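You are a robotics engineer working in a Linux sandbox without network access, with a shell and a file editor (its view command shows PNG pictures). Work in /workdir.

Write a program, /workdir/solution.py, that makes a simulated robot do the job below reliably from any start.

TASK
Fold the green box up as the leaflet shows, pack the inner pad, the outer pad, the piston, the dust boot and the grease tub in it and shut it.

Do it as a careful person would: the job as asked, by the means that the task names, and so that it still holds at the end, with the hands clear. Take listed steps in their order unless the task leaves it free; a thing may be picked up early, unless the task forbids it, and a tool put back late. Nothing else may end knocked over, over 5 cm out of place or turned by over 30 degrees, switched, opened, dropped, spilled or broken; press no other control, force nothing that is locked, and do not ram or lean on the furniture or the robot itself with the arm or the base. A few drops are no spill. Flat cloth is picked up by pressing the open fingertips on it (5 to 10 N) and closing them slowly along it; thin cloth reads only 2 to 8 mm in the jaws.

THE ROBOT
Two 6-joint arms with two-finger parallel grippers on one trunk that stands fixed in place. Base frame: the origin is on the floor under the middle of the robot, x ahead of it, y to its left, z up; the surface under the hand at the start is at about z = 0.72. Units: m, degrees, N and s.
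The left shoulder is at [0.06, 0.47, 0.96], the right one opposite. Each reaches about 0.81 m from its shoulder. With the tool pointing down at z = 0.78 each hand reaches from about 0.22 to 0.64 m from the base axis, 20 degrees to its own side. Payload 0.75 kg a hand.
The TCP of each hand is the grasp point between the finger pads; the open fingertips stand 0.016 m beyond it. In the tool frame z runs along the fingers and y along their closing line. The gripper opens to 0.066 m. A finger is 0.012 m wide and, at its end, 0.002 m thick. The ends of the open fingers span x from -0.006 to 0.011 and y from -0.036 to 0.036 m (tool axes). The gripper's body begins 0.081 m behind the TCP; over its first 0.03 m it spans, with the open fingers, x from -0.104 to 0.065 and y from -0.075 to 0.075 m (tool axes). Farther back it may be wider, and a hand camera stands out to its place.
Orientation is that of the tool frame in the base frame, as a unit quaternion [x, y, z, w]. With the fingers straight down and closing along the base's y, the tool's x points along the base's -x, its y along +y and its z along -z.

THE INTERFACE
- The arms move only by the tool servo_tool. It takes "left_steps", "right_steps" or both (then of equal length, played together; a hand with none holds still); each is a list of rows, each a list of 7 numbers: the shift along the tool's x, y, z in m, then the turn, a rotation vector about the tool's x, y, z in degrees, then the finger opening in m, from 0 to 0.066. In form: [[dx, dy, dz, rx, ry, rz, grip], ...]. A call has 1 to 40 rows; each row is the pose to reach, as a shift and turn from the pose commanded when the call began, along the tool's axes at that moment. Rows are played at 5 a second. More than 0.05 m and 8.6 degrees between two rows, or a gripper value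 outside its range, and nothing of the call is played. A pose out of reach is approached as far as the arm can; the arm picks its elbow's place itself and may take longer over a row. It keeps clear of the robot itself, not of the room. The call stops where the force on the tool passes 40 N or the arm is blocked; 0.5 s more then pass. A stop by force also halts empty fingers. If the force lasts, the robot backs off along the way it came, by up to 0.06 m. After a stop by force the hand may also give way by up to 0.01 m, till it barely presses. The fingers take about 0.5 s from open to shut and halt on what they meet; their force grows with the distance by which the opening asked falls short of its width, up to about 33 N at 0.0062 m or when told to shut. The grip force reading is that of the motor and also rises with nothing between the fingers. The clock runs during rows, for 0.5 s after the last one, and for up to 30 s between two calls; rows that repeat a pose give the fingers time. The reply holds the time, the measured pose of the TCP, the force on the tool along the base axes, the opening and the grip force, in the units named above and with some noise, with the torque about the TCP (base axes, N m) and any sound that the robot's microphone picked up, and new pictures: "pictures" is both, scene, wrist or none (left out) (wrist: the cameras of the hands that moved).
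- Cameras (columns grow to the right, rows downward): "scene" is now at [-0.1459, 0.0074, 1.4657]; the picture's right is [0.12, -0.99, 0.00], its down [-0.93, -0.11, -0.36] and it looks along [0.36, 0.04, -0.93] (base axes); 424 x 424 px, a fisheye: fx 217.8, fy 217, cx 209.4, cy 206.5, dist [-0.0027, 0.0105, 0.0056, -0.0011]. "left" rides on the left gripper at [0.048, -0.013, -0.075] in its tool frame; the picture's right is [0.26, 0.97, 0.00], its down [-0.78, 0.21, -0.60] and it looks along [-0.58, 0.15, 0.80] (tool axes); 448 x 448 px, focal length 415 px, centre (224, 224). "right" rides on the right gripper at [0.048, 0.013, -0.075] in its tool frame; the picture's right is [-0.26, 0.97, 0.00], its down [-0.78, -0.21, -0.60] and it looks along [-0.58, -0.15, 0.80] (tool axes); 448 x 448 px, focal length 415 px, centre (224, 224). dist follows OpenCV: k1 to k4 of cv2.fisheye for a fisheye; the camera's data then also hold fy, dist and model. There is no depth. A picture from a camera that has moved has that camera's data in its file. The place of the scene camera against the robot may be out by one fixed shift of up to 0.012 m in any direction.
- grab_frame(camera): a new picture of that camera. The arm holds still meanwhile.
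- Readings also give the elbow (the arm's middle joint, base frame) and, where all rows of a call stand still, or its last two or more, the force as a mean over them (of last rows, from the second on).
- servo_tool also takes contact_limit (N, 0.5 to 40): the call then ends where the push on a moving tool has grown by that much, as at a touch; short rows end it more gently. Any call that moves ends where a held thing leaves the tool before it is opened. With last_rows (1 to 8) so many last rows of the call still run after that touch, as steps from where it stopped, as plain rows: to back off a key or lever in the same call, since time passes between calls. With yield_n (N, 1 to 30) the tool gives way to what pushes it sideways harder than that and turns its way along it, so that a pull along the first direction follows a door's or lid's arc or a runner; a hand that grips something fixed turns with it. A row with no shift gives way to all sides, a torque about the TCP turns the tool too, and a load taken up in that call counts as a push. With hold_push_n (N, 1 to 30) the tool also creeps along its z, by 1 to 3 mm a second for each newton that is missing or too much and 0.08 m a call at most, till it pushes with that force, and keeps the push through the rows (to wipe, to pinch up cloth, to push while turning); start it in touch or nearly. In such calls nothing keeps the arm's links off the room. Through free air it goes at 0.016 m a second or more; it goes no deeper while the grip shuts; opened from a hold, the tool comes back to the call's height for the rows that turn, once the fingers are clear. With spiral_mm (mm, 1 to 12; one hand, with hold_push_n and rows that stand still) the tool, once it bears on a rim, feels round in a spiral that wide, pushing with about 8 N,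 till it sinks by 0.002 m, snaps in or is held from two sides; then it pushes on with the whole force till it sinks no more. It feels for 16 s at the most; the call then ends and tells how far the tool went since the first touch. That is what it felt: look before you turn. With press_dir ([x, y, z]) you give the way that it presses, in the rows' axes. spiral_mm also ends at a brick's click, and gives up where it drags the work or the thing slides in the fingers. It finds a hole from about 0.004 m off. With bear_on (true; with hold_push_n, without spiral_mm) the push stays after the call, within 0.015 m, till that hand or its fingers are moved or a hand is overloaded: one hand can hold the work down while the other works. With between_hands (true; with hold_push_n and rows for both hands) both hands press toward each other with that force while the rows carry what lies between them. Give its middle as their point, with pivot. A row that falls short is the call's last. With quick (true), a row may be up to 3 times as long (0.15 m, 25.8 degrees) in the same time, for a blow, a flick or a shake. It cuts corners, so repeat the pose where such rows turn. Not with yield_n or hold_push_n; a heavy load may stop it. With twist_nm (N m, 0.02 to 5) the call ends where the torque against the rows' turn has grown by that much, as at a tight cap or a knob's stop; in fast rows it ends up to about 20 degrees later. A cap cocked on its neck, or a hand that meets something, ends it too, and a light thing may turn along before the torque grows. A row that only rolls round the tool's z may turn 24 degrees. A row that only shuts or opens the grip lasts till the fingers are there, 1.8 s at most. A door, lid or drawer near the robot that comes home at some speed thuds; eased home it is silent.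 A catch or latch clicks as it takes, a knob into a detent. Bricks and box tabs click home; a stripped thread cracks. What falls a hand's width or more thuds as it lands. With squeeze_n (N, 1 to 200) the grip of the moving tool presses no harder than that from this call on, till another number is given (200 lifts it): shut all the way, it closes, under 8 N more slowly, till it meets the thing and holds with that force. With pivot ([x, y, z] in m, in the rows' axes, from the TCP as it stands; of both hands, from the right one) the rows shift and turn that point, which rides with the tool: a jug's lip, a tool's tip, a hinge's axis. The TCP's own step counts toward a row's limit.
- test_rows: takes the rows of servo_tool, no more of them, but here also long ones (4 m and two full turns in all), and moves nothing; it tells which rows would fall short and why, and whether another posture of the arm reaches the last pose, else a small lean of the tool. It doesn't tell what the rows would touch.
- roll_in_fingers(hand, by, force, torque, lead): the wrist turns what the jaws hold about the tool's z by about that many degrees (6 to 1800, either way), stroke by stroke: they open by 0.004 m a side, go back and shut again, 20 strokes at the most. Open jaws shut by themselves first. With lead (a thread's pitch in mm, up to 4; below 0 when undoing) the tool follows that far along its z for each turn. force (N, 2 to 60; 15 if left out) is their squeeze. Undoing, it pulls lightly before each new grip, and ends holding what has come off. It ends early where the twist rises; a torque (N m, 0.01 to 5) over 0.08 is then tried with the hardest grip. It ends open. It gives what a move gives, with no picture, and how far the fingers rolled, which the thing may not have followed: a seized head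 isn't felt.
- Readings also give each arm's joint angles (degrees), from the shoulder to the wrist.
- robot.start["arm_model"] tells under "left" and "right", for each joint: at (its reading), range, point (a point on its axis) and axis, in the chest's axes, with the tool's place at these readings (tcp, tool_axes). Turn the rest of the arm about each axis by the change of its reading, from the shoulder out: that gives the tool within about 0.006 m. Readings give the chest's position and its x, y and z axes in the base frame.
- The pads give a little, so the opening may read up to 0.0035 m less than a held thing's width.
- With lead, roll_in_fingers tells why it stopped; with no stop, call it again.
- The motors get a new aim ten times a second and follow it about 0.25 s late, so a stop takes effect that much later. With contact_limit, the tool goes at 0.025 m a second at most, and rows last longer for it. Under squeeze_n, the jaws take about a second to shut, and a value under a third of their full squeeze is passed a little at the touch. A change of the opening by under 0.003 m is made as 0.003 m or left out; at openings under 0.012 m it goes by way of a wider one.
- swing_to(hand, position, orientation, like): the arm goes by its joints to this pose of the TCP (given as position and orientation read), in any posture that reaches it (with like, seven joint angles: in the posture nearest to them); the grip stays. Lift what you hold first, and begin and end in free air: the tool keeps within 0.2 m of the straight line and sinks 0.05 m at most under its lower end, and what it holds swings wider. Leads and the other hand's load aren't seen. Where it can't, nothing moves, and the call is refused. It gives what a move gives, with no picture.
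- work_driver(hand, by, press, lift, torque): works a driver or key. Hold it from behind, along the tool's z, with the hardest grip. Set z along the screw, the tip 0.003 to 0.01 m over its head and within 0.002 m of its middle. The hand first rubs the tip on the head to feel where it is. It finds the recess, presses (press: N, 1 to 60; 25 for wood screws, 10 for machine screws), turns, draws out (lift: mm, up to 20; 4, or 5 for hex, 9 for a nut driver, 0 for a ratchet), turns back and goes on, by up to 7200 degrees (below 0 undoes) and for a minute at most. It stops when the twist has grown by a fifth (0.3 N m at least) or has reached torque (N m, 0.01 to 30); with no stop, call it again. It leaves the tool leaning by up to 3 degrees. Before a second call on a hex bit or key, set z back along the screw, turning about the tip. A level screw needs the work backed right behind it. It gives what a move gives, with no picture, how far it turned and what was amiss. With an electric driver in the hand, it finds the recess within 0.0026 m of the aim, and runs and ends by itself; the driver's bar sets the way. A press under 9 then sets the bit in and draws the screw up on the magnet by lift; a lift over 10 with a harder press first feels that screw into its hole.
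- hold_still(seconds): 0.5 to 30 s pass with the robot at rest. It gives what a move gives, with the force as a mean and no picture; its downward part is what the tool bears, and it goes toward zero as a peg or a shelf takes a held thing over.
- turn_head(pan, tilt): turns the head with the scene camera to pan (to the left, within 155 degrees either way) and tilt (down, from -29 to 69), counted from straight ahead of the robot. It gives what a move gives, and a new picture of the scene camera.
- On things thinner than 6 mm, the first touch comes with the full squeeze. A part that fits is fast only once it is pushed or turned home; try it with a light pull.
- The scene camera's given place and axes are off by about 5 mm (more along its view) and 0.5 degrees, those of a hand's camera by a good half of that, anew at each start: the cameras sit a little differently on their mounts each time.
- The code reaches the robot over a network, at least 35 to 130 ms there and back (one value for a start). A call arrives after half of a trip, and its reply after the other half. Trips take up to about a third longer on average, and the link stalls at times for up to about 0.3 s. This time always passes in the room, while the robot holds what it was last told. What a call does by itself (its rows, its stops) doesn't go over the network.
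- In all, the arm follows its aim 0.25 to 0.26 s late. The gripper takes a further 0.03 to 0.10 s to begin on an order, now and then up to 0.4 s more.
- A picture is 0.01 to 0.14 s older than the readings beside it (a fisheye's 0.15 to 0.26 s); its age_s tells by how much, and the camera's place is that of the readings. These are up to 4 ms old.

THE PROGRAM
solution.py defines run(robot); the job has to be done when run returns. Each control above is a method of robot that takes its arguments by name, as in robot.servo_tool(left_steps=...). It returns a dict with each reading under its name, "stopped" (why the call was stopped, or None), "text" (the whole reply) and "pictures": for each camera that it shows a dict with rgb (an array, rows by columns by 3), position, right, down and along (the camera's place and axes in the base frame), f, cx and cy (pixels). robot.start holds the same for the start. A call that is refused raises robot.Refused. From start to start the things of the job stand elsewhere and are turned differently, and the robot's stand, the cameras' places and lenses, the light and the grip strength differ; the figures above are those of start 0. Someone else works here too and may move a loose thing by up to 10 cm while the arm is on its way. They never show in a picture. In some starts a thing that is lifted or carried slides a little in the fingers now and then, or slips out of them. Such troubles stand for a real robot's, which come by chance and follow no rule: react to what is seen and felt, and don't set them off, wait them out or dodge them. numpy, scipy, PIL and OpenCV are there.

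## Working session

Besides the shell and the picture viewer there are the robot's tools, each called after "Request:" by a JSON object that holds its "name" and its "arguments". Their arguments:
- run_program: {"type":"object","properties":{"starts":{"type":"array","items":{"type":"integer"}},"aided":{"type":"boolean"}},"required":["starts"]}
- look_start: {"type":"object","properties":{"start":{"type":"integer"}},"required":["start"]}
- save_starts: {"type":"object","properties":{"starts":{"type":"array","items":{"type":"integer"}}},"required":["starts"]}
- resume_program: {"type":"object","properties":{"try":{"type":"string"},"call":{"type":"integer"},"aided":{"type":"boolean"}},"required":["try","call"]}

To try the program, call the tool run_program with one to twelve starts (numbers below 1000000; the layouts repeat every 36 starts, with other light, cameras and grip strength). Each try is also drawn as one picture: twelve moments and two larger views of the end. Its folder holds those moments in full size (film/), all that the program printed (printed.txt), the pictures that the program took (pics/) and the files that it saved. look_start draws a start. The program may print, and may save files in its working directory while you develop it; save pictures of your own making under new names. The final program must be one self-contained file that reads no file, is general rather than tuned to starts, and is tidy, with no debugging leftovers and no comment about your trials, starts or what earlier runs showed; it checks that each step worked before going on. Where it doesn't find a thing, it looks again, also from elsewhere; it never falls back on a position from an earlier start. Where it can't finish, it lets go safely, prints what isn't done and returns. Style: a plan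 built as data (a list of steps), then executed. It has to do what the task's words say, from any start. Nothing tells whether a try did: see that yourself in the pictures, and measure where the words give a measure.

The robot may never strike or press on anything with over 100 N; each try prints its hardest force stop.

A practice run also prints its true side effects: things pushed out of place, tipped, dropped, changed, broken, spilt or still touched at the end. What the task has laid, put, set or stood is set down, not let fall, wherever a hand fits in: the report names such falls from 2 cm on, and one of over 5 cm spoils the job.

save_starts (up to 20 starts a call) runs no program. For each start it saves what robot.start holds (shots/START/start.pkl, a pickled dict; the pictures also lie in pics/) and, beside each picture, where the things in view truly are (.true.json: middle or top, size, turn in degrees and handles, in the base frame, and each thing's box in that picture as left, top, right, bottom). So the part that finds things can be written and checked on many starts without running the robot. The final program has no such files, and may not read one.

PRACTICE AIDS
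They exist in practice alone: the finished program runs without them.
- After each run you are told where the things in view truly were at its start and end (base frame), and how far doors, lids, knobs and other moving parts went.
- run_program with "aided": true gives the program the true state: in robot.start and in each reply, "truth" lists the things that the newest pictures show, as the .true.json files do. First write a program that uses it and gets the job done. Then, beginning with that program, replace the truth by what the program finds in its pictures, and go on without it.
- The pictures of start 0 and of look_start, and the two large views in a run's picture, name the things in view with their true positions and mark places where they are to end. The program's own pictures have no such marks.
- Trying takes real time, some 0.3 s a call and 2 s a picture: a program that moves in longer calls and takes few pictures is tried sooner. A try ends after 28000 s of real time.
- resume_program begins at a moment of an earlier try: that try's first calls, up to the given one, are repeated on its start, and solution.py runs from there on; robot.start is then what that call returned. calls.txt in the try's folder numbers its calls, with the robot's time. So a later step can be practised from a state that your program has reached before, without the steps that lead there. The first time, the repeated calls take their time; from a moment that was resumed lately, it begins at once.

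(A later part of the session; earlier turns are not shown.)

```bash
cd /workdir; cat src/k_shift.py
```

```text
# ---------------------------------------------------------------- holding and shifting the box with shut fingertips

def leaning(hand, point, leans=(0, 12, 22, 32), rolls=range(0, 360, 45), away=None):
    """Ways to point the tool down at a point, leaning toward its shoulder or another way, as (cost, z, y)."""
    away = unit((SHOULDER[hand] - point) * (1, 1, 0)) if away is None else away
    for lean in leans:
        R = turn(np.cross(EZ, away), lean)
        for roll in rolls:
            yield lean / 30, R @ -EZ, R @ turn(EZ, roll) @ away


SLIDE_SPOTS = {'left': (('lid', .18), ('back', .1), ('floor', .04)), 'right': (('inner', -.15), ('front', -.1), ('floor', -.04), ('floor', -.01), ('floor', .02))}


def slide_once(room, goal, press):
    """Slides the box toward a pose, with a fingertip of each hand on it. Tells whether the hands found a way to."""
    rig, start, spots, axes = room.rig, room.box, {}, {}
    flat = [name for name, T in panel_frames(room.angles).items() if T[2, 2] > .999]
    path = [(blend(start, goal, s), height) for s, height in ((0, .07), (0, CARD), (.5, CARD), (1, CARD), (1, .07))]
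    for hand in HANDS:
        room.park(hand)
    for hand in ('right', 'left'):
        options = []
        for k, (panel, y) in enumerate(SLIDE_SPOTS[hand]):
            for x in (0, .05, -.05) if panel in flat else ():
                for cost, z, closing in leaning(hand, apply(path[2][0], (x, y, CARD))):
                    stroke = [Way(tool_pose(apply(box, (x, y, height)), z, closing), 0., -EZ * press, box=box) for box, height in path]
                    options.append((cost + .4 * k + abs(x) * 4, stroke))
        stroke = room.choose(hand, options, flat)[1]
        if stroke is None:
            print('no way to slide', hand)  # DEV
            return False
        room.travel(hand, stroke[0].pose, 0.)
        spots[hand], axes[hand] = apply(inv(start) @ stroke[1].pose, TIP), stroke[0].pose[:3, :3]
    confirm(room)
    pull = {h: .5 * press * unit(apply(goal, spot) - apply(start, spot) + 1e-6) for h, spot in spots.items()}

    def go(rows):
        """Each row is the share of the way, the fingertips' height, and how far they press down and pull along."""
        tracks = {}
        for hand, R in axes.items():
            joints = [rig.arm[hand].goal]
            for s, height, _, _ in rows:
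                joints.append(rig.arm[hand].joints(frame(R, apply(blend(start, goal, s), spots[hand]) + EZ * height - R @ TIP), joints[-1]))
            tracks[hand] = rig.track(hand, joints[1:], 0., [pull[hand] * along - EZ * press * down for _, _, down, along in rows])
        return rig.send(tracks)

    count = int(max(np.linalg.norm(apply(goal, p) - apply(start, p)) for p in spots.values()) / .01) + 2
    slid = go([(0, height, 0, 0) for height in (.045, .02, .01, .005, 0)] + [(0, 0, 1, 0)] * 2 + [(s, 0, 1, 1) for s in np.linspace(0, 1, count)])
    for _ in range(3):
        misses = {h: (apply(arm.aim, TIP) - apply(arm.pose, TIP)) * (1, 1, 0) for h, arm in rig.arm.items()}
        print('slide', {h: (m[:2] * 1000).round().tolist() for h, m in misses.items()})  # DEV
        if not slid or max(map(np.linalg.norm, misses.values())) < .002:
            break
        for hand, miss in misses.items():
            pull[hand] += 600 * miss * min(1, .008 / (np.linalg.norm(miss) + 1e-9))
        slid = go([(1, 0, 1, 1)] * 2)
    room.box = min((blend(start, goal, s) for s in np.linspace(0, 1, 41)),
                   key=lambda box: sum(np.linalg.norm(apply(box, spots[h]) - apply(arm.pose, TIP)) for h, arm in rig.arm.items()))
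    if not (slid and go([(1, 0, 1, 0), (1, 0, .4, 0), (1, .01, 0, 0), (1, .035, 0, 0), (1, .07, 0, 0)])):
        for hand in HANDS:
            back_off(room, hand)
    return True


def slide(room, stage, within):
    """Brings the box to a stage if it is not within reach of that, and measures where it has got to."""
    goal = room.stages[stage]
    for limit, press in ((within, 10.5), (.005, 9), (.008, 9), (.012, 7.5)):
        if gap_between(room.box, goal) < limit or not slide_once(room, goal, press):
            return
        room.park('right')
        inspect(room, 'left', near=('lid',) if stage == 'wings' else ('floor',))
    if gap_between(room.box, goal) > .02:
        raise Trouble('the box does not get to its place')


def finger_end(depth):
    """The corners of the last stretch of the finger at +y, from its tip."""
    return np.array([(x, y, -up) for up in (0, depth) for x in (-.0049 - .364 * up, .0046 + .25 * up) for y in (.1 * up, .002 + .425 * up)])


def hold_options(room, hand, spots, away, force=17., backing=False, lean=24):
    """Ways to press a flat panel down at one of some spots, with the tool leaning away from the other hand's work.
    With backing, the spot is the foot of a side wall, and the fingers stand where they keep that wall from leaning in."""
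    options, away = [], room.box[:3, :3] @ unit(away)
    for k, spot in enumerate(spots):
        point = apply(room.box, (*spot, CARD))
        for cost, z, y in leaning(hand, point, (lean, lean + 7, lean - 7, lean + 14), range(0, 360, 90 if backing else 45), away):
            down = over = tool_pose(point, z, y)
            if backing:
                outward = np.sign(spot[0]) * room.box[:3, 0]
                shut = np.vstack([finger_end(.046 / -z[2]) * (1, s, 1) for s in (1, -1)])
                down = frame(p=-outward * (shut @ down[:3, :3].T @ outward).max()) @ down
                over = frame(p=-outward * .018) @ down
            options.append((.3 * k + abs(cost - lean / 30) + .6 * abs(np.dot(down[:3, 0], away)),
                            [Way(raised(over, .07), 0.), Way(raised(over, .025), 0.), Way(raised(down, .008), 0., step=.012), Way(down, 0., step=.004),
                             Way(down, 0., -EZ * force, wait=1)]))
    return options


def hold(room, hand, options, held, jobs):
    """Presses the box down in that one of some ways which leaves the other hand most room for its jobs."""
    room.park(OTHER[hand])
    stroke = room.pair(hand, options, held, jobs)[1]
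    if stroke is None:
        raise Trouble('no way for both hands')
    print('pair', hand, stroke[0].pose[:3, 2].round(2))  # DEV
    room.travel(hand, stroke[0].pose, 0.)
    confirm(room)
    room.rig.follow(hand, stroke[1:])


def let_go(room, hand):
    """Ends a hold."""
    arm = room.rig.arm[hand]
    room.park(OTHER[hand])
    room.rig.follow(hand, [Way(arm.aim, arm.grip), Way(raised(arm.aim, .01), arm.grip, step=.006), Way(raised(arm.aim, .07), arm.grip)])
    room.park(hand)


def back_off(room, hand):
    """Takes a hand that is still low up out of its work."""
    arm = room.rig.arm[hand]
    height = apply(arm.pose, TIP)[2] - TABLE
    if height < .065:
        opening = min(WIDE, arm.width + .012) if arm.grip + .001 < arm.width else arm.grip
        room.rig.follow(hand, [Way(arm.aim, opening, wait=3), Way(raised(arm.aim, .08 - height), opening, step=.012)], squeeze_n=200)
```

```bash
cd /workdir; cat src/g_room.py
```

```text
# ---------------------------------------------------------------- keeping clear

def _hand_balls():
    """Balls that cover a hand, in its tool axes: x, y, z, radius, and the finger that each rides on."""
    balls = [(x, y, -85, 15, 0) for x in (-10, 10) for y in range(-63, 64, 21)]
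    balls += [(x, y, -79, 16, 0) for x in (33, 52) for y in (-18, 0, 18)]
    balls += [(x, 0, -114, 26, 0) for x in (-82, -56, -30)]
    balls += [(0, 0, z, radius, 0) for z, radius in ((-128, 42), (-163, 46), (-200, 44))]
    for s in (-1, 1):
        for up in (2, 8, 15, 23, 33, 45, 60):
            radius = 1.5 + .18 * up
            balls += [(x, s * (1 + .26 * up), 16 - up, radius, s) for x in (-2.5 - .36 * up + radius, 3, 8.2 + .3 * up - radius)]
    balls = np.array(balls, float)
    return balls[:, :3] / 1000, balls[:, 3] / 1000, balls[:, 4]


BALL_POINT, BALL_RADIUS, BALL_FINGER = _hand_balls()
ARM_SHARES = np.linspace(.12, 1, 8)[:, None]
RADII = np.r_[BALL_RADIUS, .056, .056, .053, .044, .04, .04, .04, .04]
ON_FINGER = np.r_[BALL_FINGER != 0, np.zeros(len(ARM_SHARES), bool)]
NO_LOAD = np.zeros((0, 4))


def arm_balls(arm, q, width):
    """The middles of the balls that cover a hand and its forearm."""
    _, points, _ = links(arm.hand, q)
    hand = apply(arm.true_pose(q), BALL_POINT + np.outer(BALL_FINGER, EY) * width / 2)
    return np.vstack([hand, points[3] + (points[2] - points[3]) * ARM_SHARES])


class Way:
    """A point of a stroke: the tool's pose, the opening asked, the push, the length of a row on the way there,
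    the opening expected, how many rows it stays, and where the box, with the other hand on it, has been slid to by then."""

    def __init__(self, pose, grip, force=(0, 0, 0), step=.025, width=None, wait=0, box=None):
        self.pose, self.grip, self.force, self.step, self.wait, self.box = pose, grip, np.asarray(force, float), step, wait, box
        self.width = grip if width is None else width


def raised(pose, height):
    return frame(p=EZ * height) @ pose


class Room:
    """What stands on the bench, and the motions that keep clear of it."""

    def __init__(self, rig):
        self.rig = rig
        rig.room = self  # DEV
        self.box, self.angles, self.unsure = None, {}, set()
        self.bench, self.parts, self.views = None, {}, []
        self.stages, self.work_area = {}, None
        self.load = {h: NO_LOAD for h in HANDS}

    def expect(self, **angles):
        """Notes where folds should be after some work; they are unsure until a picture has shown them."""
        self.angles.update(angles)
        self.unsure |= set(angles) - {name for first in angles for name in CHAIN.get(first, ())[1:]}

    def panels(self, but=(), above=0.):
        frames = panel_frames(self.angles)
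        return [block(self.box @ frames[name], (*outline.min(0), 0), (*outline.max(0), CARD))
                for name, (_, _, _, outline) in PANELS.items()
                if name not in but and self.box is not None and (outline @ frames[name][2, :2]).max() + frames[name][2, 3] > above - CARD]

    def gauge(self, hand, touch=None, beside=None):
        """A function that tells how clear a posture is. The fingers may meet the bench and what touch names.
        The other hand is where it stands now, or at the point beside."""
        arm, other = (self.rig.arm[h] for h in (hand, OTHER[hand]))
        others = arm_balls(other, other.joints(beside.pose), beside.width) if beside else arm_balls(other, other.q, other.width)
        fixed = [DECK] + [PARTS[name].solid(pose) for name, pose in self.parts.items() if name not in (touch or ())]
        for_body = [BENCH] + self.panels()
        for_fingers = for_body if touch is None else self.panels(touch, .008)
        load = self.load[hand]

        def clearance(q, width, box=None):
            balls = arm_balls(arm, q, width)
            gaps = np.minimum(distances(balls, fixed), self.bench.clearance(balls))
            if box is not None:
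                balls = apply(self.box @ inv(box), balls)
            gaps = np.minimum(gaps, (cdist(balls, others) - RADII).min(1) - .004) - RADII
            body = distances(balls[~ON_FINGER], for_body) - RADII[~ON_FINGER]
            fingers = distances(balls[ON_FINGER], for_fingers) - RADII[ON_FINGER]
            least = min(gaps.min(), body.min(), fingers.min())
            if len(load):
                held = apply(arm.true_pose(q), load[:, :3])
                least = min(least, (np.minimum(distances(held, fixed + for_fingers), self.bench.clearance(held)) - load[:, 3]).min())
            return least
        return clearance

    def choose(self, hand, options, touch=(), beside=None, room=.012):
        """The best of some strokes, each given with a cost of its own, as (cost, stroke); the stroke is None if none will do.
        A stroke is a list of points, or a tuple of such lists."""
        arm, clearance = self.rig.arm[hand], self.gauge(hand, touch, beside)
        best = (np.inf, None)
        for cost, stroke in sorted(options, key=lambda option: option[0]):
            if cost >= best[0]:
                break
            joints, free, ways = [None], np.inf, sum(stroke, []) if isinstance(stroke, tuple) else stroke
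            for way in ways:
                joints.append(arm.joints(way.pose, joints[-1]))
                free = min(free, slack(joints[-1]))
                if free < 3.5 or joints[-1][4] * joints[1][4] < 0 or way.force[2] < -6 and self.bench.support(apply(way.pose, TIP)) < .014:
                    break
            else:
                cost += 3 * max(0, 1 - free / 14) + abs(joints[1][5] - arm.goal[5]) / 1500
                gap = min(clearance(q, way.width, way.box) for q, way in zip(joints[1:], ways)) if cost < best[0] else 0
                cost += 5 * max(0, 1 - gap / room)
                if gap > .001 and cost < best[0]:
                    best = (cost, stroke)
                    self.note = f'cost {cost:.2f} slack {free:.0f} gap {gap * 1000:.0f} q {joints[1].round()}'  # DEV
        return best

    def pair(self, holder, holds, held, jobs):
        """The hold that goes best with the other hand's jobs, each given as (options, touch). Gives (cost of all, hold)."""
        costs = sorted((self.choose(holder, [option], held) for option in holds), key=lambda pair: pair[0])
        best = (np.inf, None)
        for cost, stroke in costs[:16]:
            for options, touch in jobs:
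                if cost < best[0]:
                    cost += self.choose(OTHER[holder], options, touch, stroke[-1])[0]
            if cost < best[0]:
                best = (cost, stroke)
        return best

    def best(self, hand, options, touch, what):
        stroke = self.choose(hand, options, touch)[1]
        if stroke is None:
            raise Trouble(f'the {hand} hand cannot get at the {what}')
        print(what, hand, (stroke[0][0] if isinstance(stroke, tuple) else stroke[0]).pose[:3, 2].round(2), self.note)  # DEV
        return stroke

    def route(self, hand, start, end, width):
        """Postures that lead through free air from one to another; None if there is no such way."""
        arm, clearance = self.rig.arm[hand], self.gauge(hand)
        ends = min(clearance(q, width) for q in (start, end))

        def lifted(q, height):
            return arm.joints(frame(p=(0, SIDE[hand] * height[1], height[0])) @ arm.true_pose(q), q)

        def worst(route):
            legs = [a + (b - a) * s for a, b in zip(route, route[1:]) for s in np.linspace(0, 1, 3 + int(np.abs(b - a).max() / 5))]
            return min(clearance(q, width) for q in legs)

        def routes():
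            yield [start, end]
            for via in ([], *([np.r_[arm.joints(pose)[:5], (start[5] + end[5]) / 2]] for pose in (PARK[hand], DRAWN_IN[hand]))):
                for height in ((.04, 0), (.06, .05), (.1, .02), (.1, .1), (.16, .08), (.14, .18)):
                    yield [start, lifted(start, height), *via, lifted(end, height), end]

        best = (-np.inf, None)
        for route in routes():
            if min(map(slack, route[1:])) > 1:
                best = max(best, (worst(route), route), key=lambda pair: pair[0])
                if best[0] > min(.02, ends - .001):
                    break
        return best[1] if best[0] >= min(.003, ends - .002) else None

    def travel(self, hand, goal, grip=None):
        """Takes a hand through free air to a pose."""
        arm = self.rig.arm[hand]
        if arm.astray:
            self.rig.swing(hand, raised(arm.read, .01), arm.q)
        grip = arm.grip if grip is None else grip
        route, rows = self.route(hand, arm.goal, arm.joints(goal), max(grip, arm.width)), []
        if route is None:
            raise Trouble(f'the {hand} hand finds no free way')
        for q in route[1:]:
            rows += self.rig.track(hand, self.rig.sweep(hand, q), grip, after=rows)
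        if not self.rig.send({hand: rows}):
            raise Trouble(f'the {hand} hand was stopped on its way')

    def park(self, hand):
        if self.rig.arm[hand].astray or np.linalg.norm(self.rig.arm[hand].aim - PARK[hand]) > .01:
            self.travel(hand, PARK[hand])
```

```bash
cd /workdir; cat src/r_stage.py src/s_plan.py src/z_run.py
```

```text
# ---------------------------------------------------------------- where the box lies for each piece of the work

# The places of the floor's middle at which both arms work best, if nothing is in the way.
STAGES = {'side': (.36, .11), 'ears': (.417, .06), 'front': (.32, .06), 'wings': (.397, -.095), 'lid': (.34, -.01)}
SHIFTS = sorted((vec(x, y, 0) * .014 for x in range(-2, 6) for y in range(-2, 7)), key=np.linalg.norm)


def low_rim(angles):
    """Points along the outline of the box as it is folded so far."""
    frames = panel_frames(angles)
    rims = [(name, a + (b - a) * s) for name, (*_, outline) in PANELS.items() for a, b in zip(outline, np.roll(outline, 1, 0)) for s in np.linspace(0, 1, 8)]
    return np.array([apply(frames[name], (*point, CARD)) for name, point in rims])


def place_cost(room, start, pose, rim):
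    """What it costs to slide the box close by other things, or to have it near the bench's edge."""
    gaps = [room.bench.clearance(apply(blend(start, pose, s), rim)).min() for s in np.linspace(0, 1, 7)]
    return 400 * max(0, min(.014, gaps[0]) - min(gaps)) + 150 * max(0, .06 - room.bench.support(pose[:3, 3]))


def rehearse(room, steps, angles, limit):
    """The cost of the hardest of some steps, with the box where room has it; nothing moves."""
    worst = 0.
    for step in steps:
        if step.holding and worst < limit:
            room.angles = dict(angles)
            worst = max(worst, room.pair(*step.holding(room, *step.arguments))[0])
        angles = angles | step.makes
    return worst


def choose_stages(room, easy=4.5):
    """Finds the place for each stage, and how far each spot of the bench is from where the box, or a finger beside it, will be."""
    trial, angles, start, solids = Room(room.rig), {}, room.box, []
    room.rig.room = room  # DEV
    trial.bench = room.bench
    for stage, middle in STAGES.items():
        steps, rim, best = [step for step in PLAN if step.stage == stage], low_rim(angles), (np.inf, None)
        poses = [frame(p=shift + (*middle, TABLE)) for shift in SHIFTS]
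        costs = [20 * np.linalg.norm(shift) + place_cost(room, start, pose, rim) for shift, pose in zip(SHIFTS, poses)]
        for k in np.argsort(costs):
            if costs[k] + easy < best[0]:
                trial.box = poses[k]
                best = min(best, (costs[k] + max(easy, rehearse(trial, steps, angles, best[0] - costs[k])), poses[k]), key=lambda pair: pair[0])
        if best[1] is None:
            raise Trouble(f'no room for the work on the {stage}')
        print('stage', stage, best[1][:2, 3].round(3), 'cost %.1f' % best[0])  # DEV
        frames = panel_frames(angles)
        for s in np.linspace(0, 1, 7):
            solids += [block(blend(start, best[1], s) @ frames[name], (*outline.min(0), 0), (*outline.max(0), CARD)) for name, (*_, outline) in PANELS.items()]
        room.stages[stage] = start = best[1]
        for step in steps:
            angles = angles | step.makes
    solids.append(block(room.stages['front'], (-.06, -.22, 0), (.06, 0, CARD)))
    room.work_area = room.bench.distances(solids)


# ---------------------------------------------------------------- the plan

class Step:
    """What is to be done, at which stage, and by which action; how near the box must be to that stage and how it is held there;
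    the folds that the step makes, and those that it needs."""

    def __init__(self, what, stage, action, *arguments, within=.012, holding=None, makes=None, needs=None):
        self.what, self.stage, self.action, self.arguments = what, stage, action, arguments
        self.within, self.holding, self.makes, self.needs = within, holding, makes or {}, needs or {}


def crease_step(what, stage, name, spots, alongs, goal, linger, least):
    return Step(f'fold the {what} up', stage, crease, name, spots, alongs, goal, linger, least, holding=crease_hold, makes={name: least + 4.})


def ear_step(what, stage, name):
    return Step(f'fold the {what} in', stage, fold_ear, name, holding=ear_hold, makes={name: 90., PANELS[name][0]: 85.})


def upright_step(what, stage, name):
    return Step(f'stand the {what} upright', stage, set_upright, name, holding=upright_hold, makes={name: 90.})


SLOT_OF = {'inner pad': (-.043, -.022), 'outer pad': (-.04, .036), 'piston': (.069, .008), 'dust boot': (.033, -.026), 'grease tub': (.03, .038)}
PLAN = [
    Step('find the blank', None, get_bearings),
    Step('find the parts', None, survey),
    Step('find room for the work', None, choose_stages),
    Step('clear the parts out of the way', None, set_aside),
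    crease_step('right side', 'side', 'sideR', [(-.04, -.055), (-.02, -.055)], (-.05, -.03), 158, 9, 86),
    crease_step('left side', 'ears', 'sideL', [(.02, -.05), (.04, -.055)], (.05, .03), 158, 9, 86),
    ear_step('left back ear', 'ears', 'bearL'),
    ear_step('left front ear', 'ears', 'fearL'),
    upright_step('left side', 'ears', 'sideL'),
    ear_step('right back ear', 'front', 'bearR'),
    ear_step('right front ear', 'front', 'fearR'),
    upright_step('right side', 'front', 'sideR'),
    Step('fold the front wall up and roll the inner wall over', 'front', fold_front, holding=front_hold,
         makes={'front': 89.5, 'top': 80., 'inner': 100.}, needs={'fearL': 55, 'sideL': 85.5, 'fearR': 55, 'sideR': 85.5}),
    crease_step('left lid wing', 'wings', 'wingL', [(.04, .18), (0, .18)], (.03, .015), 154, 9, 84),
    crease_step('right lid wing', 'wings', 'wingR', [(-.04, .185), (0, .185)], (-.03, -.015), 154, 9, 84),
    crease_step('lid flap', 'wings', 'flap', [(-.06, .185), (-.03, .185)], (.06, .03), 125, 0, 50),
    *(Step(f'pack the {name}', 'lid', pack, name, SLOT_OF[name], within=.035) for name in PARTS),
    Step('shut the lid', 'lid', shut_lid, within=.035, holding=lid_hold),
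]
ATTEMPTS = 6


def hands_clear(room):
    """Takes both hands out of their work, the one that only holds it last."""
    for hand in sorted(HANDS, key=lambda hand: (room.rig.arm[hand].bearing, -room.rig.arm[hand].pose[2, 3])):
        back_off(room, hand)
        room.park(hand)


def take_stock(room, number):
    """After a trouble in a step: clears the hands, measures the box anew, and gives the number of the step to go on with."""
    step = PLAN[number]
    hands_clear(room)
    if step.stage is None:
        return number
    still_in_place(room)
    room.unsure |= set(step.needs)
    inspect(room, 'left')
    undone = [name for name, least in step.needs.items() if name not in room.unsure and room.angles[name] < least]
    room.unsure -= set(step.needs)
    return min((max(k for k in range(number) if name in PLAN[k].makes) for name in undone), default=number)


def carry_out(room, number=0):
    """Goes through the plan. Gives the number of the step that could not be done, or the plan's length."""
    failures, troubled = [0] * len(PLAN), False
    while number < len(PLAN) and failures[number] < ATTEMPTS:
        try:
            if troubled:
                number = take_stock(room, number)
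            step = PLAN[number]
            room.step = number; print(f'== {number} {step.what} | call {room.rig.robot.n} t {room.rig.reply["time"]:.0f}')  # DEV
            if step.stage:
                slide(room, step.stage, step.within / (2 if failures[number] > 1 else 1))
            step.action(room, *step.arguments)
            number, troubled = number + 1, False
            room.step = number; room.rig.wait(.5)  # DEV
        except (Trouble, room.rig.robot.Refused) as trouble:
            print(f'{PLAN[number].what}: {trouble}')
            failures[number] += 1
            troubled = True
    return number


def run(robot):
    room = Room(Rig(robot))
    done = carry_out(room)
    for _ in range(2):
        with suppress(Trouble, robot.Refused):
            hands_clear(room)
            break
    if done < len(PLAN):
        print('Not done:', '; '.join(step.what for step in PLAN[done:]) + '.')
    else:
        print('The box is folded, packed and shut.')
```

```bash
cd /workdir; cat src/p_lid.py src/i_check.py
```

```text
# ---------------------------------------------------------------- shutting the lid
# One hand takes the lid over with shut fingers. The other holds the tray down, and later steers the flap in.

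LID_HINGE, FLAP_HINGE = .1247, .2678
LID = ('back', 'lid', 'flap', 'wingL', 'wingR')


def lid_point(along, distance, swing, kept=0.):
    """A point of the lid's outer face. The back wall takes the swing until it stands, apart from what the lid's crease has kept."""
    back = min(swing - kept, 90)
    return apply(panel_frames({'back': back, 'lid': swing - back})['lid'], (along, LID_HINGE + distance, 0))


def swing_of(room):
    return room.angles.get('back', 0.) + room.angles.get('lid', 0.)


def shut_fingers(room, point, R, toward):
    """The tool's pose with the fingertips' foremost corner, in a direction, at a point of the box."""
    ends = np.vstack([finger_end(0) * (1, s, 1) for s in (1, -1)]) @ R.T
    foremost = ends[ends @ toward > (ends @ toward).max() - .001].mean(0)
    return room.box @ frame(R, point - foremost * (0, 1, 1) - R @ TIP)


def lid_finger(room, point, tilt, lean, side, toward, force, step=.012, wait=0):
    R = tool_pose(np.zeros(3), turn(EY, lean) @ turn(EX, -tilt) @ -EZ, side * EX)[:3, :3]
    return Way(shut_fingers(room, point, R, toward), 0., room.box[:3, :3] @ toward * force, step, wait=wait)


def hook_stroke(room, along, lean, side):
    """The fingertips press the flap upright from behind and carry the lid up by it, so that the lid then stays off the table."""
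    def at(swing, flap, force, shift=(0, 0, 0), step=.012):
        T = panel_frames({'back': .75 * swing, 'lid': min(.33 * swing, 18), 'flap': flap})['flap']
        return lid_finger(room, apply(T, (along, FLAP_HINGE + .016, 0)) + shift, 50, lean, side, T[:3, 2], force, step)

    start, free = max(0, swing_of(room)), room.angles['flap']
    stroke = [at(start, free, 0, (0, .04, .05), .025), at(start, free, 0, (0, .025, 0), .025), at(start, free, 2, step=.006), at(start, 85, 5, step=.004)]
    stroke += [at(swing, 92, np.interp(swing, (20, 60), (6, 3.5)), step=.008 if swing < 20 else .012) for swing in np.linspace(start + 3, 64, 11)]
    return stroke + [at(swing, free, 0, step=.02) for swing in (55, 42, 30)] + [at(20, free, 0, (0, .015, 0)), at(20, free, 0, (0, .045, 0), .025)]


def lid_way(room, how, swing, distance, force, step=.012, wait=0, shift=(0, 0, 0), kept=0.):
    along, lean, side = how
    point = lid_point(along, distance, swing, kept) + shift
    return lid_finger(room, point, np.interp(swing, (55, 110), (50, 28)), lean, side, turn(EX, max(swing, 60)) @ EZ, force, step, wait)


def swing_stroke(room, *how):
    """The fingers get behind the lid and take it over, drawing it outward a little, so that the back wall stands up first."""
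    start, kept = np.clip(swing_of(room) - 10, 3, 118), max(0., room.angles.get('lid', 0.))

    def at(swing, **more):
        distance = np.interp(swing, (9, 55, 112, 122, 130, 143), (.124, .118, .128, .09, .05, .052))
        force = np.interp(swing, (20, 60, 112, 130), (0, 1.5, 2, 4.5)) * (swing > start)
        return lid_way(room, how, swing, distance, force, kept=kept, **more)

    stroke = [at(start, step=.025, shift=(0, .06, .03)), at(start, step=.025, shift=(0, .045, 0)), at(start)]
    return stroke + [at(swing, wait=5 * (swing == 100)) for swing in (20, 30, 40, 50, 60, 70, 80, 90, 100, 112, 122, 130, 143) if swing > start + 3]


def home_stroke(room, *how):
    """Presses the lid down once its flap is in the tray."""
    home = lid_way(room, how, 180, .062, 15, .004, 4)
    return [lid_way(room, how, 165, .06, 0, .025, shift=(0, .01, .05)), lid_way(room, how, 172, .06, 10, .004), home, Way(raised(home.pose, .06), 0.)]


def steer_stroke(room, along, lean, side):
    """The fingers' upright side pushes the flap's edge in until it hangs over the tray. Then they lean out of the lid's way, and leave."""
    def at(y, z, slope, force=0., step=.025):
        R = tool_pose(np.zeros(3), turn(EY, lean) @ turn(EX, 17 - 3 * side + slope) @ -EZ, side * EX)[:3, :3]
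        return Way(shut_fingers(room, vec(along, y, z), R, EY), 0., room.box[:3, :3] @ EY * force, step)

    return ([at(-.115, .1, 7), at(-.108, .072, 7), at(-.086, .069, 7, 0, .008), at(-.073, .062, 7, 4, .005), at(-.06, .057, 7, 5.5, .005)],
            [at(-.0605, .057, 20, 5.5, .008)], [at(-.085, .06, 20, 0, .01), at(-.11, .11, 20)])


def ridge_stroke(room, along, lean, side):
    """Shut fingers press the front wall down, and lean out of the flap's way."""
    def at(shift, force=(0, 0, 0), step=.025):
        way = lid_finger(room, vec(along, -.0735, .052) + shift, -45, lean, side, -EZ, 0, step)
        way.force = room.box[:3, :3] @ force
        return way

    return [at((0, -.03, .06)), at((0, 0, .008)), at((0, 0, 0), step=.004), at((0, 0, 0), (0, 0, -17)), at((0, 0, 0), (0, 5, -18))]


LID_WAYS = [(abs(lean) / 15 + abs(along) * 10, (along, lean, side)) for along in (0, -.03) for lean in LEANS[:5] for side in (1, -1)]


def lid_options(stroke_of, room):
    return [(cost, stroke_of(room, *how)) for cost, how in LID_WAYS]


def lid_hold(room):
    jobs = [swing_stroke, hook_stroke] if swing_of(room) < 13 else [swing_stroke]
    return 'right', lid_options(ridge_stroke, room), FRONT_WALL, [(lid_options(stroke_of, room), LID) for stroke_of in jobs]


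def do_lid_stroke(room, stroke_of):
    """Plays the best stroke of a kind with the left hand, and tells which one that was."""
    options = lid_options(stroke_of, room)
    stroke = room.best('left', options, LID, 'lid')
    room.travel('left', stroke[0].pose, 0.)
    done = room.rig.follow('left', stroke[1:])
    sync(room.rig, room, stroke_of.__name__, 'left')  # DEV
    room.expect(back=room.angles['back'])
    if not done:
        raise Trouble('the lid does not follow the hand')
    return next(how for (_, how), (_, option) in zip(LID_WAYS, options) if option is stroke)


def tuck_flap_in(room, how):
    """The left hand has the lid half down. The right one leaves the front wall, and steers the flap in behind it."""
    rig, helper = room.rig, room.rig.arm['right']

    def lower(swing, force):
        way = lid_way(room, how, swing, .056, force, .004, 2)
        if not (rig.follow('left', [way]) and rig.press_home('left', way.force, 1.5, force + 6)):
            raise Trouble('the lid does not go down')
        sync(rig, room, 'lower', 'left')  # DEV

    rig.follow('right', [Way(helper.aim, 0.), Way(frame(p=room.box[:3, :3] @ (0, -.04, .015)) @ helper.aim, 0., step=.012)])
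    lower(156, 4)
    room.expect(back=89., lid=67.)
    with suppress(Trouble):
        inspect(room, 'right', ('back',), near=('front',))
    if room.angles['back'] < 80 or not 145 < swing_of(room) < 166:
        raise Trouble('the lid does not stand as it should')
    error = np.clip(swing_of(room) - 156, -4, 6)
    lower(157 - error, 4)
    room.angles.update(back=89., lid=68.)
    (above, near, *push), lean_out, leave = room.best('right', lid_options(steer_stroke, room), LID + FRONT_WALL, 'flap')
    room.travel('right', above.pose, 0.)
    rig.follow('right', [near])
    rig.settle('right')
    rig.follow('right', push)
    sync(rig, room, 'steer', 'right')  # DEV
    lower(163 - error, 8)
    rig.follow('right', lean_out)
    sync(rig, room, 'lean', 'right')  # DEV
    lower(169 - error, 11)
    rig.follow('right', leave)
    sync(rig, room, 'away', 'right')  # DEV
    rig.follow('left', home_stroke(room, *how)[1:])
    sync(rig, room, 'home', 'left')  # DEV


def shut_lid(room):
    """Takes the lid on from where it stands, until it is seen to be shut."""
    for _ in range(6):
        inspect(room, 'left', ('back',), near=('back', 'lid'))
        if room.angles['back'] > 80 and swing_of(room) > 175:
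            return
        if swing_of(room) > 162:
            do_lid_stroke(room, home_stroke)
        else:
            if not room.rig.arm['right'].bearing:
                hold(room, *lid_hold(room))
            if swing_of(room) < 13:
                do_lid_stroke(room, hook_stroke)
                room.expect(back=19., lid=4.)
                continue
            tuck_flap_in(room, do_lid_stroke(room, swing_stroke))
        room.expect(back=88., lid=92., flap=86.)
        room.park('right')
    raise Trouble('it does not stay shut')


# ---------------------------------------------------------------- checking on the box

# Folds that move together, and the shapes from which they are sought.
CHAIN = {'front': FRONT, 'back': ('back', 'lid', 'flap')}
SHAPES = {'front': [(89, 79, 101)] + [(front, *rest) for front in (0, 16, 33, 51) for rest in ((0, 0), (12, 10), (28, 20), (45, 35), (53, 66))],
          'back': [(88, 93, 86), (89, 80, 90), (89, 68, 60), (89, 58, 60), (76, 72, 60)] + [(back, lid, 60) for back in (0, 10, 20, 32, 45, 58) for lid in (2, 15, 30, 45)]}
LENS = {'rgb': np.zeros((448, 448, 3)), 'f': 415., 'cx': 224., 'cy': 224.}


def hide_robot(room, view, camera):
    """Marks what the deck, and the arms apart from the camera's own, hide in a picture."""
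    rows, columns = view.light.shape
    uv = np.stack(np.meshgrid(np.arange(1.5, columns, 4), np.arange(1.5, rows, 4)), -1)
    deck = (np.minimum(*(view.onto(uv, z)[..., 0] for z in (.836, TABLE))) < .19).astype(np.float32)
    view.hidden = np.maximum(view.hidden, cv2.resize(deck, (columns, rows)))
    for hand in set(HANDS) - {camera}:
        arm = room.rig.arm[hand]
        P = apply(inv(view.pose), arm_balls(arm, arm.q, arm.width))
        for (u, v), depth, radius in zip(view.pixels(P), P[:, 2], RADII + .003):
            if depth > .03:
                cv2.circle(view.hidden, (int(u), int(v)), int(view.focal[0] * radius / depth) + 1, 1, -1)
    return view


def gap_between(A, B):
    """How far apart two poses of the box are, at the worse of its two ends."""
    ends = [(0, -.1, 0), (0, .2, 0)]
    return np.linalg.norm(apply(A, ends) - apply(B, ends), axis=1).max()


def still_in_place(room):
    """Looks by the head for the box round its known place. If it has gone elsewhere, that becomes its known place."""
    view = hide_robot(room, room.rig.look('scene'), 'scene')
    pose, match = find_box(view, room.angles, room.box, .14, 45)
    here, there = (Fit(view, guess, room.angles, but=room.unsure, box_spread=(.01, 4.)) for guess in (room.box, pose))
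    best = there if match > .2 and there.count > 1.2 * here.count else here
    print('head', round(match, 2), here.count, there.count, '%.2f' % best.share, round(gap_between(best.pose, room.box) * 1000))  # DEV
    if best.count > 30 and gap_between(best.pose, room.box) > .027:
        room.box = best.pose
        return False
    return True


def confirm(room):
    if not still_in_place(room):
        raise Trouble('the box has been moved')


def viewpoints(room, hand, target, loose, worked):
    """Poses of a hand that looks at a point of the box, each with a cost that grows with the doubt its picture would leave."""
    arm, options, prior = room.rig.arm[hand], [], prior_of(loose)
    view = View(LENS, np.eye(4))
    fingers = finger_mask(view, arm.mount, WIDE)
    for slant, bearings in ((0, [0]), (20, range(0, 360, 60)), (38, range(15, 360, 45))):
        for eye in (target + turn(EZ, bearing) @ turn(EY, slant) @ EZ * far for bearing in bearings for far in (.19, .26)):
            ways = [(arm.joints(pose), pose) for pose in camera_poses(hand, eye, target, 20)]
            ways = [(np.abs(q - arm.goal).max() / 150 + max(0, 1 - slack(q) / 14), pose) for q, pose in ways if slack(q) > 5 and q[4] > 12]
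            for cost, pose in sorted(ways, key=lambda way: way[0])[:4:3]:
                view.pose, view.hidden = pose @ arm.mount, fingers
                J = rim_slopes(hide_robot(room, view, hand), inv(view.pose) @ room.box, room.angles, loose)[3]
                spread = np.linalg.inv(J.T @ J / 4 + prior)
                x, y, _ = apply(inv(room.box), target)
                lever = np.array([(1, 0, 0, 0, 0, -y), (0, 1, 0, 0, 0, x), (0, 0, 0, 0, 0, .1)])
                doubt = 1000 * np.sqrt(np.trace(lever @ spread[:6, :6] @ lever.T))
                doubt += sum(np.degrees(np.sqrt(spread[6 + k, 6 + k])) for k, name in enumerate(loose) if name in worked)
                options.append((cost + doubt, pose))
    return options


def merit(fit):
    return (fit.close - .4).sum()


def fit_box(room, view, pose, loose):
    """The box in a picture, from about a pose, with a search for each unsure fold. Gives the fit and the unsure folds that it shows."""
    fit = Fit(view, pose, room.angles, loose, room.unsure, (24, 16, 10, 6, 3))
    for far in (.01, .022, .036):
        if fit.share < .78:
            shifts = [frame(p=turn(EZ, bearing) @ EX * far) for bearing in range(0, 360, 45)]
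            rough = max((Fit(view, shift @ pose, room.angles, (), room.unsure, (16, 10, 6, 3)) for shift in shifts), key=merit)
            fit = max(fit, Fit(view, rough.pose, room.angles, loose, room.unsure, (8, 5, 3)), key=merit)
    angles, sought = fit.angles, [name for name in FOLDS if name in room.unsure]
    for name in sought:
        if name in SHAPES:
            fits = [Fit(view, fit.pose, angles | dict(zip(CHAIN[name], shape)), loose, reaches=(16, 10, 6, 3), box_spread=(.001, .5)) for shape in SHAPES[name]]
            angles = max(fits, key=merit).angles
        else:
            angles[name] = find_angle(view, inv(fit.camera) @ fit.pose, angles, name, *((-60, 115) if name in EARS else (0, 102)))
    fit, shown = Fit(view, fit.pose, angles, loose, reaches=(8, 5, 3, 3)), set()
    counted = np.ones(len(fit.close), bool)
    for name in sought[::-1]:
        own = CARRIES[name][fit.panel] & counted
        if fit.close[own].sum() >= max(8, .5 * own.sum()):
            shown.add(name)
        else:
            counted &= ~own
    fit.count, fit.share = fit.close[counted].sum(), fit.close[counted].sum() / max(counted.sum(), 1)
    return fit, shown


def loose_folds(room):
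    """The folds that may have changed, each with its spread."""
    loose = {name: 4. for name, angle in room.angles.items() if abs(angle) > 2} | dict.fromkeys(room.unsure, 8.)
    return loose | {name: 6. for first in room.unsure for name in CHAIN.get(first, ())[1:] if name not in room.unsure}


def inspect(room, hand, worked=(), near=()):
    """Measures the box's pose, and its folds, by a hand's camera. The folds in worked have to show in the picture.
    A poor fit, or one far from the known place, counts only when a second picture bears it out."""
    room.unsure |= set(worked)
    tried, known, backed = [], [room.box], False
    for _ in range(5):
        frames, loose = panel_frames(room.angles), loose_folds(room)
        target = apply(room.box, np.mean([apply(frames[name], (*PANELS[name][3].mean(0), 0)) for name in near or worked or ('floor',)], 0))
        options = [(cost, pose) for cost, pose in viewpoints(room, hand, target, loose, worked)
                   if all(np.linalg.norm((pose @ CAMERA[hand])[:3, 3] - eye) > .08 for eye in tried)]
        view = look_from(room, hand, options)
        if view is None:
            break
        tried.append(hide_robot(room, view, hand).pose[:3, 3])
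        fit, shown = max((fit_box(room, view, pose, loose) for pose in known), key=lambda pair: pair[0].count)
        note_fit(room, fit, shown)  # DEV
        if fit.count > 50 and fit.share > .6:
            moved, room.box = gap_between(room.box, fit.pose), frame(turn(EZ, yaw_of(fit.pose)), (*fit.pose[:2, 3], TABLE))
            if shown >= set(worked) and (fit.share > .72 and moved < .03 or backed and moved < .01):
                room.unsure -= shown
                room.angles |= {name: angle for name, angle in fit.angles.items() if not any(CARRIES[other][NAMES.index(name)] for other in room.unsure)}
                return
            known, backed = [room.box], True
        elif not still_in_place(room):
            known, backed = [known[0], room.box], False
    raise Trouble('the box does not look as it should')
```

```bash
cd /workdir; cat src/a_head.py src/f_map.py; cat tools_d1.py
```

```text
import re
from collections import Counter
from contextlib import suppress
from itertools import product

import numpy as np
import cv2
from scipy import ndimage
from scipy.spatial.distance import cdist
from scipy.spatial.transform import Rotation

HANDS = ('left', 'right')
OTHER = {'left': 'right', 'right': 'left'}
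EX, EY, EZ = np.eye(3)


# ---------------------------------------------------------------- rigid motions

def vec(*v):
    return np.array(v, float)


def unit(v):
    return np.asarray(v, float) / np.linalg.norm(v)


def turn(axis, degrees):
    """The rotation matrix about a unit axis."""
    return cv2.Rodrigues(np.asarray(axis, float) * np.radians(degrees))[0]


def rotvec(R):
    """The rotation vector of a matrix, in radians."""
    return Rotation.from_matrix(R).as_rotvec()


def frame(R=np.eye(3), p=(0, 0, 0)):
    T = np.eye(4)
    T[:3, :3], T[:3, 3] = R, p
    return T


def inv(T):
    return frame(T[:3, :3].T, -T[:3, :3].T @ T[:3, 3])


def apply(T, points):
    return np.asarray(points, float) @ T[:3, :3].T + T[:3, 3]


def hinge(axis, point, degrees):
    """The motion that turns about a line."""
    R = turn(axis, degrees)
    return frame(R, point - R @ point)


def blend(A, B, s):
    """The pose a share s of the way from A to B."""
    w = rotvec(A[:3, :3].T @ B[:3, :3])
    return frame(A[:3, :3] @ cv2.Rodrigues(w * s)[0], A[:3, 3] + s * (B[:3, 3] - A[:3, 3]))


def wrap(degrees):
    return (degrees + 180) % 360 - 180


# ---------------------------------------------------------------- a map of the bench
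# Where a ray ends on bare bench, nothing stands in its way. What no such ray has passed through is taken as solid,
# up to a height not much over its width. A slender thing may have a brim, so it is widened.

def block(pose, low, high, radius=0.):
    """A solid between two corners, in the axes of a pose; its edges along z are rounded with a radius."""
    low, high = np.asarray(low, float), np.asarray(high, float)
    return inv(pose @ frame(p=(low + high) / 2)), (high - low) / 2 - (radius, radius, 0), radius


def distances(points, solids):
    """How far each point lies outside of the nearest solid."""
    if not solids:
        return np.full(len(points), 1.)

    def joined(a, b):
        return np.hypot(np.maximum(a, 0), np.maximum(b, 0)) + np.minimum(np.maximum(a, b), 0)

    if len(points) * len(solids) > 3e5 and len(solids) > 1:
        return np.minimum(distances(points, solids[::2]), distances(points, solids[1::2]))
    T, half, radius = (np.array(column) for column in zip(*solids))
    x, y, z = np.moveaxis(np.abs(points @ T[:, :3, :3].transpose(0, 2, 1) + T[:, None, :3, 3]) - half[:, None], 2, 0)
    return joined(joined(x, y) - radius[:, None], z).min(0)


DECK = block(np.eye(4), (-.5, -.8, TABLE + .02), (.183, .8, .836))
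BENCH = block(np.eye(4), (0, -1, 0), (1.2, 1, TABLE))


def blank_solids(pose):
    return [block(pose, (*outline.min(0), 0), (*outline.max(0), CARD)) for _, _, _, outline in PANELS.values()]


class Bench:
    """The bench's extent, the bare places on it, and the heights of what stands on it apart from the job's own things."""
    CORNER, CELL, SHAPE = vec(.1, -.8, TABLE), .006, (130, 260, 50)

    def __init__(self, views, own):
        self.places = self.CORNER + self.CELL * np.moveaxis(np.indices((*self.SHAPE[:2], 1)), 0, -1)[:, :, 0]
        masks = [self.bare_pixels(view, own) for view in views]

        def shows(view, mask, points):
            P = apply(inv(view.pose), points)
            uv = view.pixels(P)
            return view.inside(uv, 0) & (P[..., 2] > .03) & (sample(mask.astype(np.float32), uv) > .9)

        def opened(mask, size):
            return cv2.morphologyEx(mask.astype(np.uint8), cv2.MORPH_OPEN, np.ones((size, size)))

        bare, seen = (np.any([shows(view, pair[k], self.places) for view, pair in zip(views, masks)], 0) for k in (0, 1))
        patches = ndimage.label(opened(bare, 6))[0]
        largest = (patches == np.bincount(patches.ravel())[1:].argmax() + 1).astype(np.uint8)
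        self.top = cv2.fillConvexPoly(np.zeros_like(largest), cv2.convexHull(cv2.findNonZero(largest)), 1) > 0
        self.bare = self.top & (bare | (self.distances(own) < .008))
        standing = opened(seen & ndimage.binary_erosion(self.top, iterations=3, border_value=1) & ~self.bare, 2) > 0
        columns = self.places[standing][:, None] + np.outer(np.arange(self.SHAPE[2]), EZ * self.CELL)
        solid = np.zeros(self.SHAPE, bool)
        solid[standing] = ~np.any([shows(view, pair[0] | (tones(view)['blue'] > .5), columns) for view, pair in zip(views, masks)], 0)
        solid[standing, :2] = True
        solid = ndimage.binary_propagation(solid & (np.arange(self.SHAPE[2]) == 0), mask=solid)
        things, count = ndimage.label(standing)
        widths = 2 * ndimage.maximum(ndimage.distance_transform_edt(standing), things, np.arange(count + 1))
        solid &= np.arange(self.SHAPE[2]) < (1.3 * widths + 3)[things][:, :, None]
        heights = np.logical_or.accumulate(solid[:, :, ::-1], 2).sum(2)
        slender = np.where((widths[things] < 6.5) & (heights > 3), heights, 0)
        heights = np.maximum(heights, ndimage.grey_dilation(slender, footprint=np.hypot(*np.indices((7, 7)) - 3) < 3.2))
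        solid = np.arange(self.SHAPE[2]) < heights[:, :, None]
        self.heights, self.bare = heights * self.CELL, self.bare & (heights == 0)
        self.field = (ndimage.distance_transform_edt(~solid) - .5) * self.CELL
        self.inland = ndimage.distance_transform_edt(self.top) * self.CELL
        self.spare = ndimage.distance_transform_edt(self.bare & (self.places[..., 0] > .2)) * self.CELL

    @staticmethod
    def bare_pixels(view, own):
        """Which pixels show bare bench, a long strip of tape or the flat blank, and which show the bench's level at all and not the robot."""
        uv = np.moveaxis(np.indices(view.light.shape[::-1], np.float32), 0, -1).transpose(1, 0, 2)
        known = (view.hidden < .5) & (np.maximum(*(-view.onto(uv, z)[..., 0] for z in (.836, .8))) < -.19)
        wood = tones(view)['wood'] > .5
        strips = cv2.connectedComponents((tones(view)['yellow'] >= .5).astype(np.uint8))[1]
        for k in np.flatnonzero(np.bincount(strips.ravel())[1:] > 30) + 1:
            sides = cv2.minAreaRect(view.onto(uv[strips == k], TABLE)[:, :2].astype(np.float32))[1]
            wood[strips == k] = max(sides) > 2.5 * min(sides)
        green = view.share > .15
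        wood[green] = distances(view.onto(uv[green], TABLE), own) < .008
        size = 3 if view.dist is not None else 7
        return cv2.morphologyEx((wood & known).astype(np.uint8), cv2.MORPH_OPEN, np.ones((size, size))) > 0, known

    def distances(self, solids):
        """A map of how far each place is from some solids."""
        return distances(self.places.reshape(-1, 3), solids).reshape(self.SHAPE[:2])

    def least(self, field, points):
        """The least value of a map under a row of points."""
        return sample(field.astype(np.float32), (points - self.CORNER)[..., 1::-1] / self.CELL).min(-1)

    def clearance(self, points):
        """How far each point is from what stands on the bench."""
        return ndimage.map_coordinates(self.field, ((points - self.CORNER) / self.CELL).T, order=1, mode='nearest')

    def support(self, point):
        """How far a place is from the bench's edge."""
        return ndimage.map_coordinates(self.inland, ((point - self.CORNER) / self.CELL)[:2, None], order=1)[0]


import sys; sys.path.insert(0,'/workdir')
import dev; from dev import *
import time
def fake(room,name,move):
    if move is None: raise Trouble('no hand can move '+name)
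    room.parts[name]=move[2]
def insp(room,hand,worked=(),near=()):
    room.unsure|=set(worked)
    for n in room.unsure:
        for m in CHAIN.get(n,(n,)): room.angles.setdefault(m,0.)
    loose = loose_folds(room)
    frames = panel_frames(room.angles); t=time.time()
    target = apply(room.box, np.mean([apply(frames[name], (*PANELS[name][3].mean(0), 0)) for name in near or worked or ('floor',)], 0))
    if 'back' in worked or len(sys.argv)>3:
        o=viewpoints(room,hand,target,loose,worked); room.rig.look=lambda c:1; ok=look_from(room,hand,o); print('   inspect',worked,len(o),ok,room.note[:28],(room.rig.arm[hand].aim@CAMERA[hand])[:3,2].round(2),'%.1fs'%(time.time()-t))
    room.unsure=set()
    if room.angles.get('top')==80: room.rig.clicks=2
dev.move_part=fake; dev.confirm=lambda r:None; dev.inspect=insp; dev.still_in_place=lambda r:True
run,start=int(sys.argv[1]),int(sys.argv[2])
n=min(e['n'] for e in load(run,start) if 'reply' in e and e['state'] and pickle.loads(e['state']).get('step',2)>=2 and len(pickle.loads(e['state'])['parts'])==5)
rig,room=dry(run,start,n); room.unsure=set(); room.stages={}
if run<73:
    b=room.bench; H=np.round(b.heights/b.CELL); things,c=ndimage.label(H>0); w=2*ndimage.maximum(ndimage.distance_transform_edt(H>0),things,np.arange(c+1))
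    H=np.maximum(H,ndimage.grey_dilation(np.where((w[things]<6.5)&(H>3),H,0),footprint=np.hypot(*np.indices((7,7))-3)<3.2))
    room.bench=unpack_bench(dict(top=b.top,bare=b.bare&(H==0),heights=H)); cv2.imwrite(f'v/map{start}.png',map_picture(room.bench,3)[...,::-1])
dev.find_again=lambda r,n:None
class R: Refused=KeyboardInterrupt; n=0
rig.robot=R
t=time.time(); print(carry_out(room,2), rig.rows//5, time.time()-t)
```

```bash
cd /workdir; for r in 074_start57 072_start11 072_start12 074_start43 074_start60; do echo "## $r"; awk '/^== 21/{f=1} f' runs/$r/out.txt | grep -i "^fit\|^look\|^view\|shut\|home" | cut -c1-190 | tail -14; done; grep -n "def look_from" -A22 src/*.py | cut -d- -f3- | cut -c1-170
```

```text
## 074_start57
== 21 shut the lid | call 831 t 1671
870 home       tip 2 8 117.7 miss 2.4 -2.3 4.4 F -1 1 -8 w 0.0 g 20 | back 87.4 flap 87.7 lid 91.9 | 337 -13 721 y-1 t0
shut the lid: the lid does not stand as it should
== 21 shut the lid | call 895 t 1830
## 072_start11
look outer pad 0.96 [ 4.  -1.4]
look piston 0.94 [-1.4 -2. ]
look dust boot 0.89 [2.6 2.6]
look grease tub 0.63 [-6. -3.]
== 25 shut the lid | call 668 t 1432
705 home       tip 2 11 114.6 miss 1.6 0.4 1.1 F -0 2 -8 w 0.0 g 25 | flap 86.8 lid 92.9 | 342 -22 721 y-1 t0
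710 home_stroke tip 1 11 113.7 miss 0.9 0.3 0.2 F -2 2 -8 w 0.0 g 26 | wingL 91.3 | 342 -23 721 y-1 t0
## 072_start12
look outer pad 0.96 [0.  0.6]
look piston 0.96 [-1.  1.]
look dust boot 0.75 [1.  0.4]
look grease tub 0.94 [-1.  0.]
== 25 shut the lid | call 717 t 1520
755 home       tip -1 9 114.3 miss -1.0 -1.3 0.8 F -0 -1 -9 w 0.0 g 26 | back 87.3 flap 87.8 lid 91.7 | 341 -19 721 y-1 t0
shut the lid: the lid does not stand as it should
== 25 shut the lid | call 776 t 1678
## 074_start43
== 21 shut the lid | call 713 t 1466
750 home       tip 0 11 116.2 miss 0.3 1.0 2.7 F 0 0 -8 w 0.0 g 26 | back 87.4 bearL 90.9 bearR 91.3 flap 87.8 lid 91.7 | 336 -18 721 y0 t0
## 074_start60
== 21 shut the lid | call 712 t 1542
753 home       tip 0 9 115.4 miss 0.4 -1.6 1.9 F -2 2 -7 w 0.0 g 26 | back 87.4 bearL 91.1 bearR 91.2 flap 87.7 lid 91.9 | 348 -22 721 y-1 t0
src/h_survey.py:24:def look_from(room, hand, options):
    """A picture from the best of some poses, each given with a cost; None if the hand gets to none of them."""
    stroke = room.choose(hand, [(cost, [Way(pose, WIDE)]) for cost, pose in options], None, room=.025)[1]
    if stroke is None:
        return None
    try:
        room.travel(hand, stroke[0].pose, WIDE)
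    except Trouble:
        return None
    return room.rig.look(hand)


def look_at(room, hand, eye, target, roll=0):
    """A picture of a point from about a place, with the wrist rolled about so far."""
    arm, options = room.rig.arm[hand], []
    if room.rig.arm[OTHER[hand]].aim[1, 3] * SIDE[hand] > -.3:
        room.park(OTHER[hand])
    for back in (0, .2, .4):
        for pose in camera_poses(hand, eye + back * (SHOULDER[hand] + (.25, 0, .15) - eye), target, 12):
            q = arm.joints(pose)
            if slack(q) > 4 and q[4] > 12:
                options.append((5 * back + abs(q[5] - roll) / 60 + abs(q[3]) / 120, pose))
    return look_from(room, hand, options)
```

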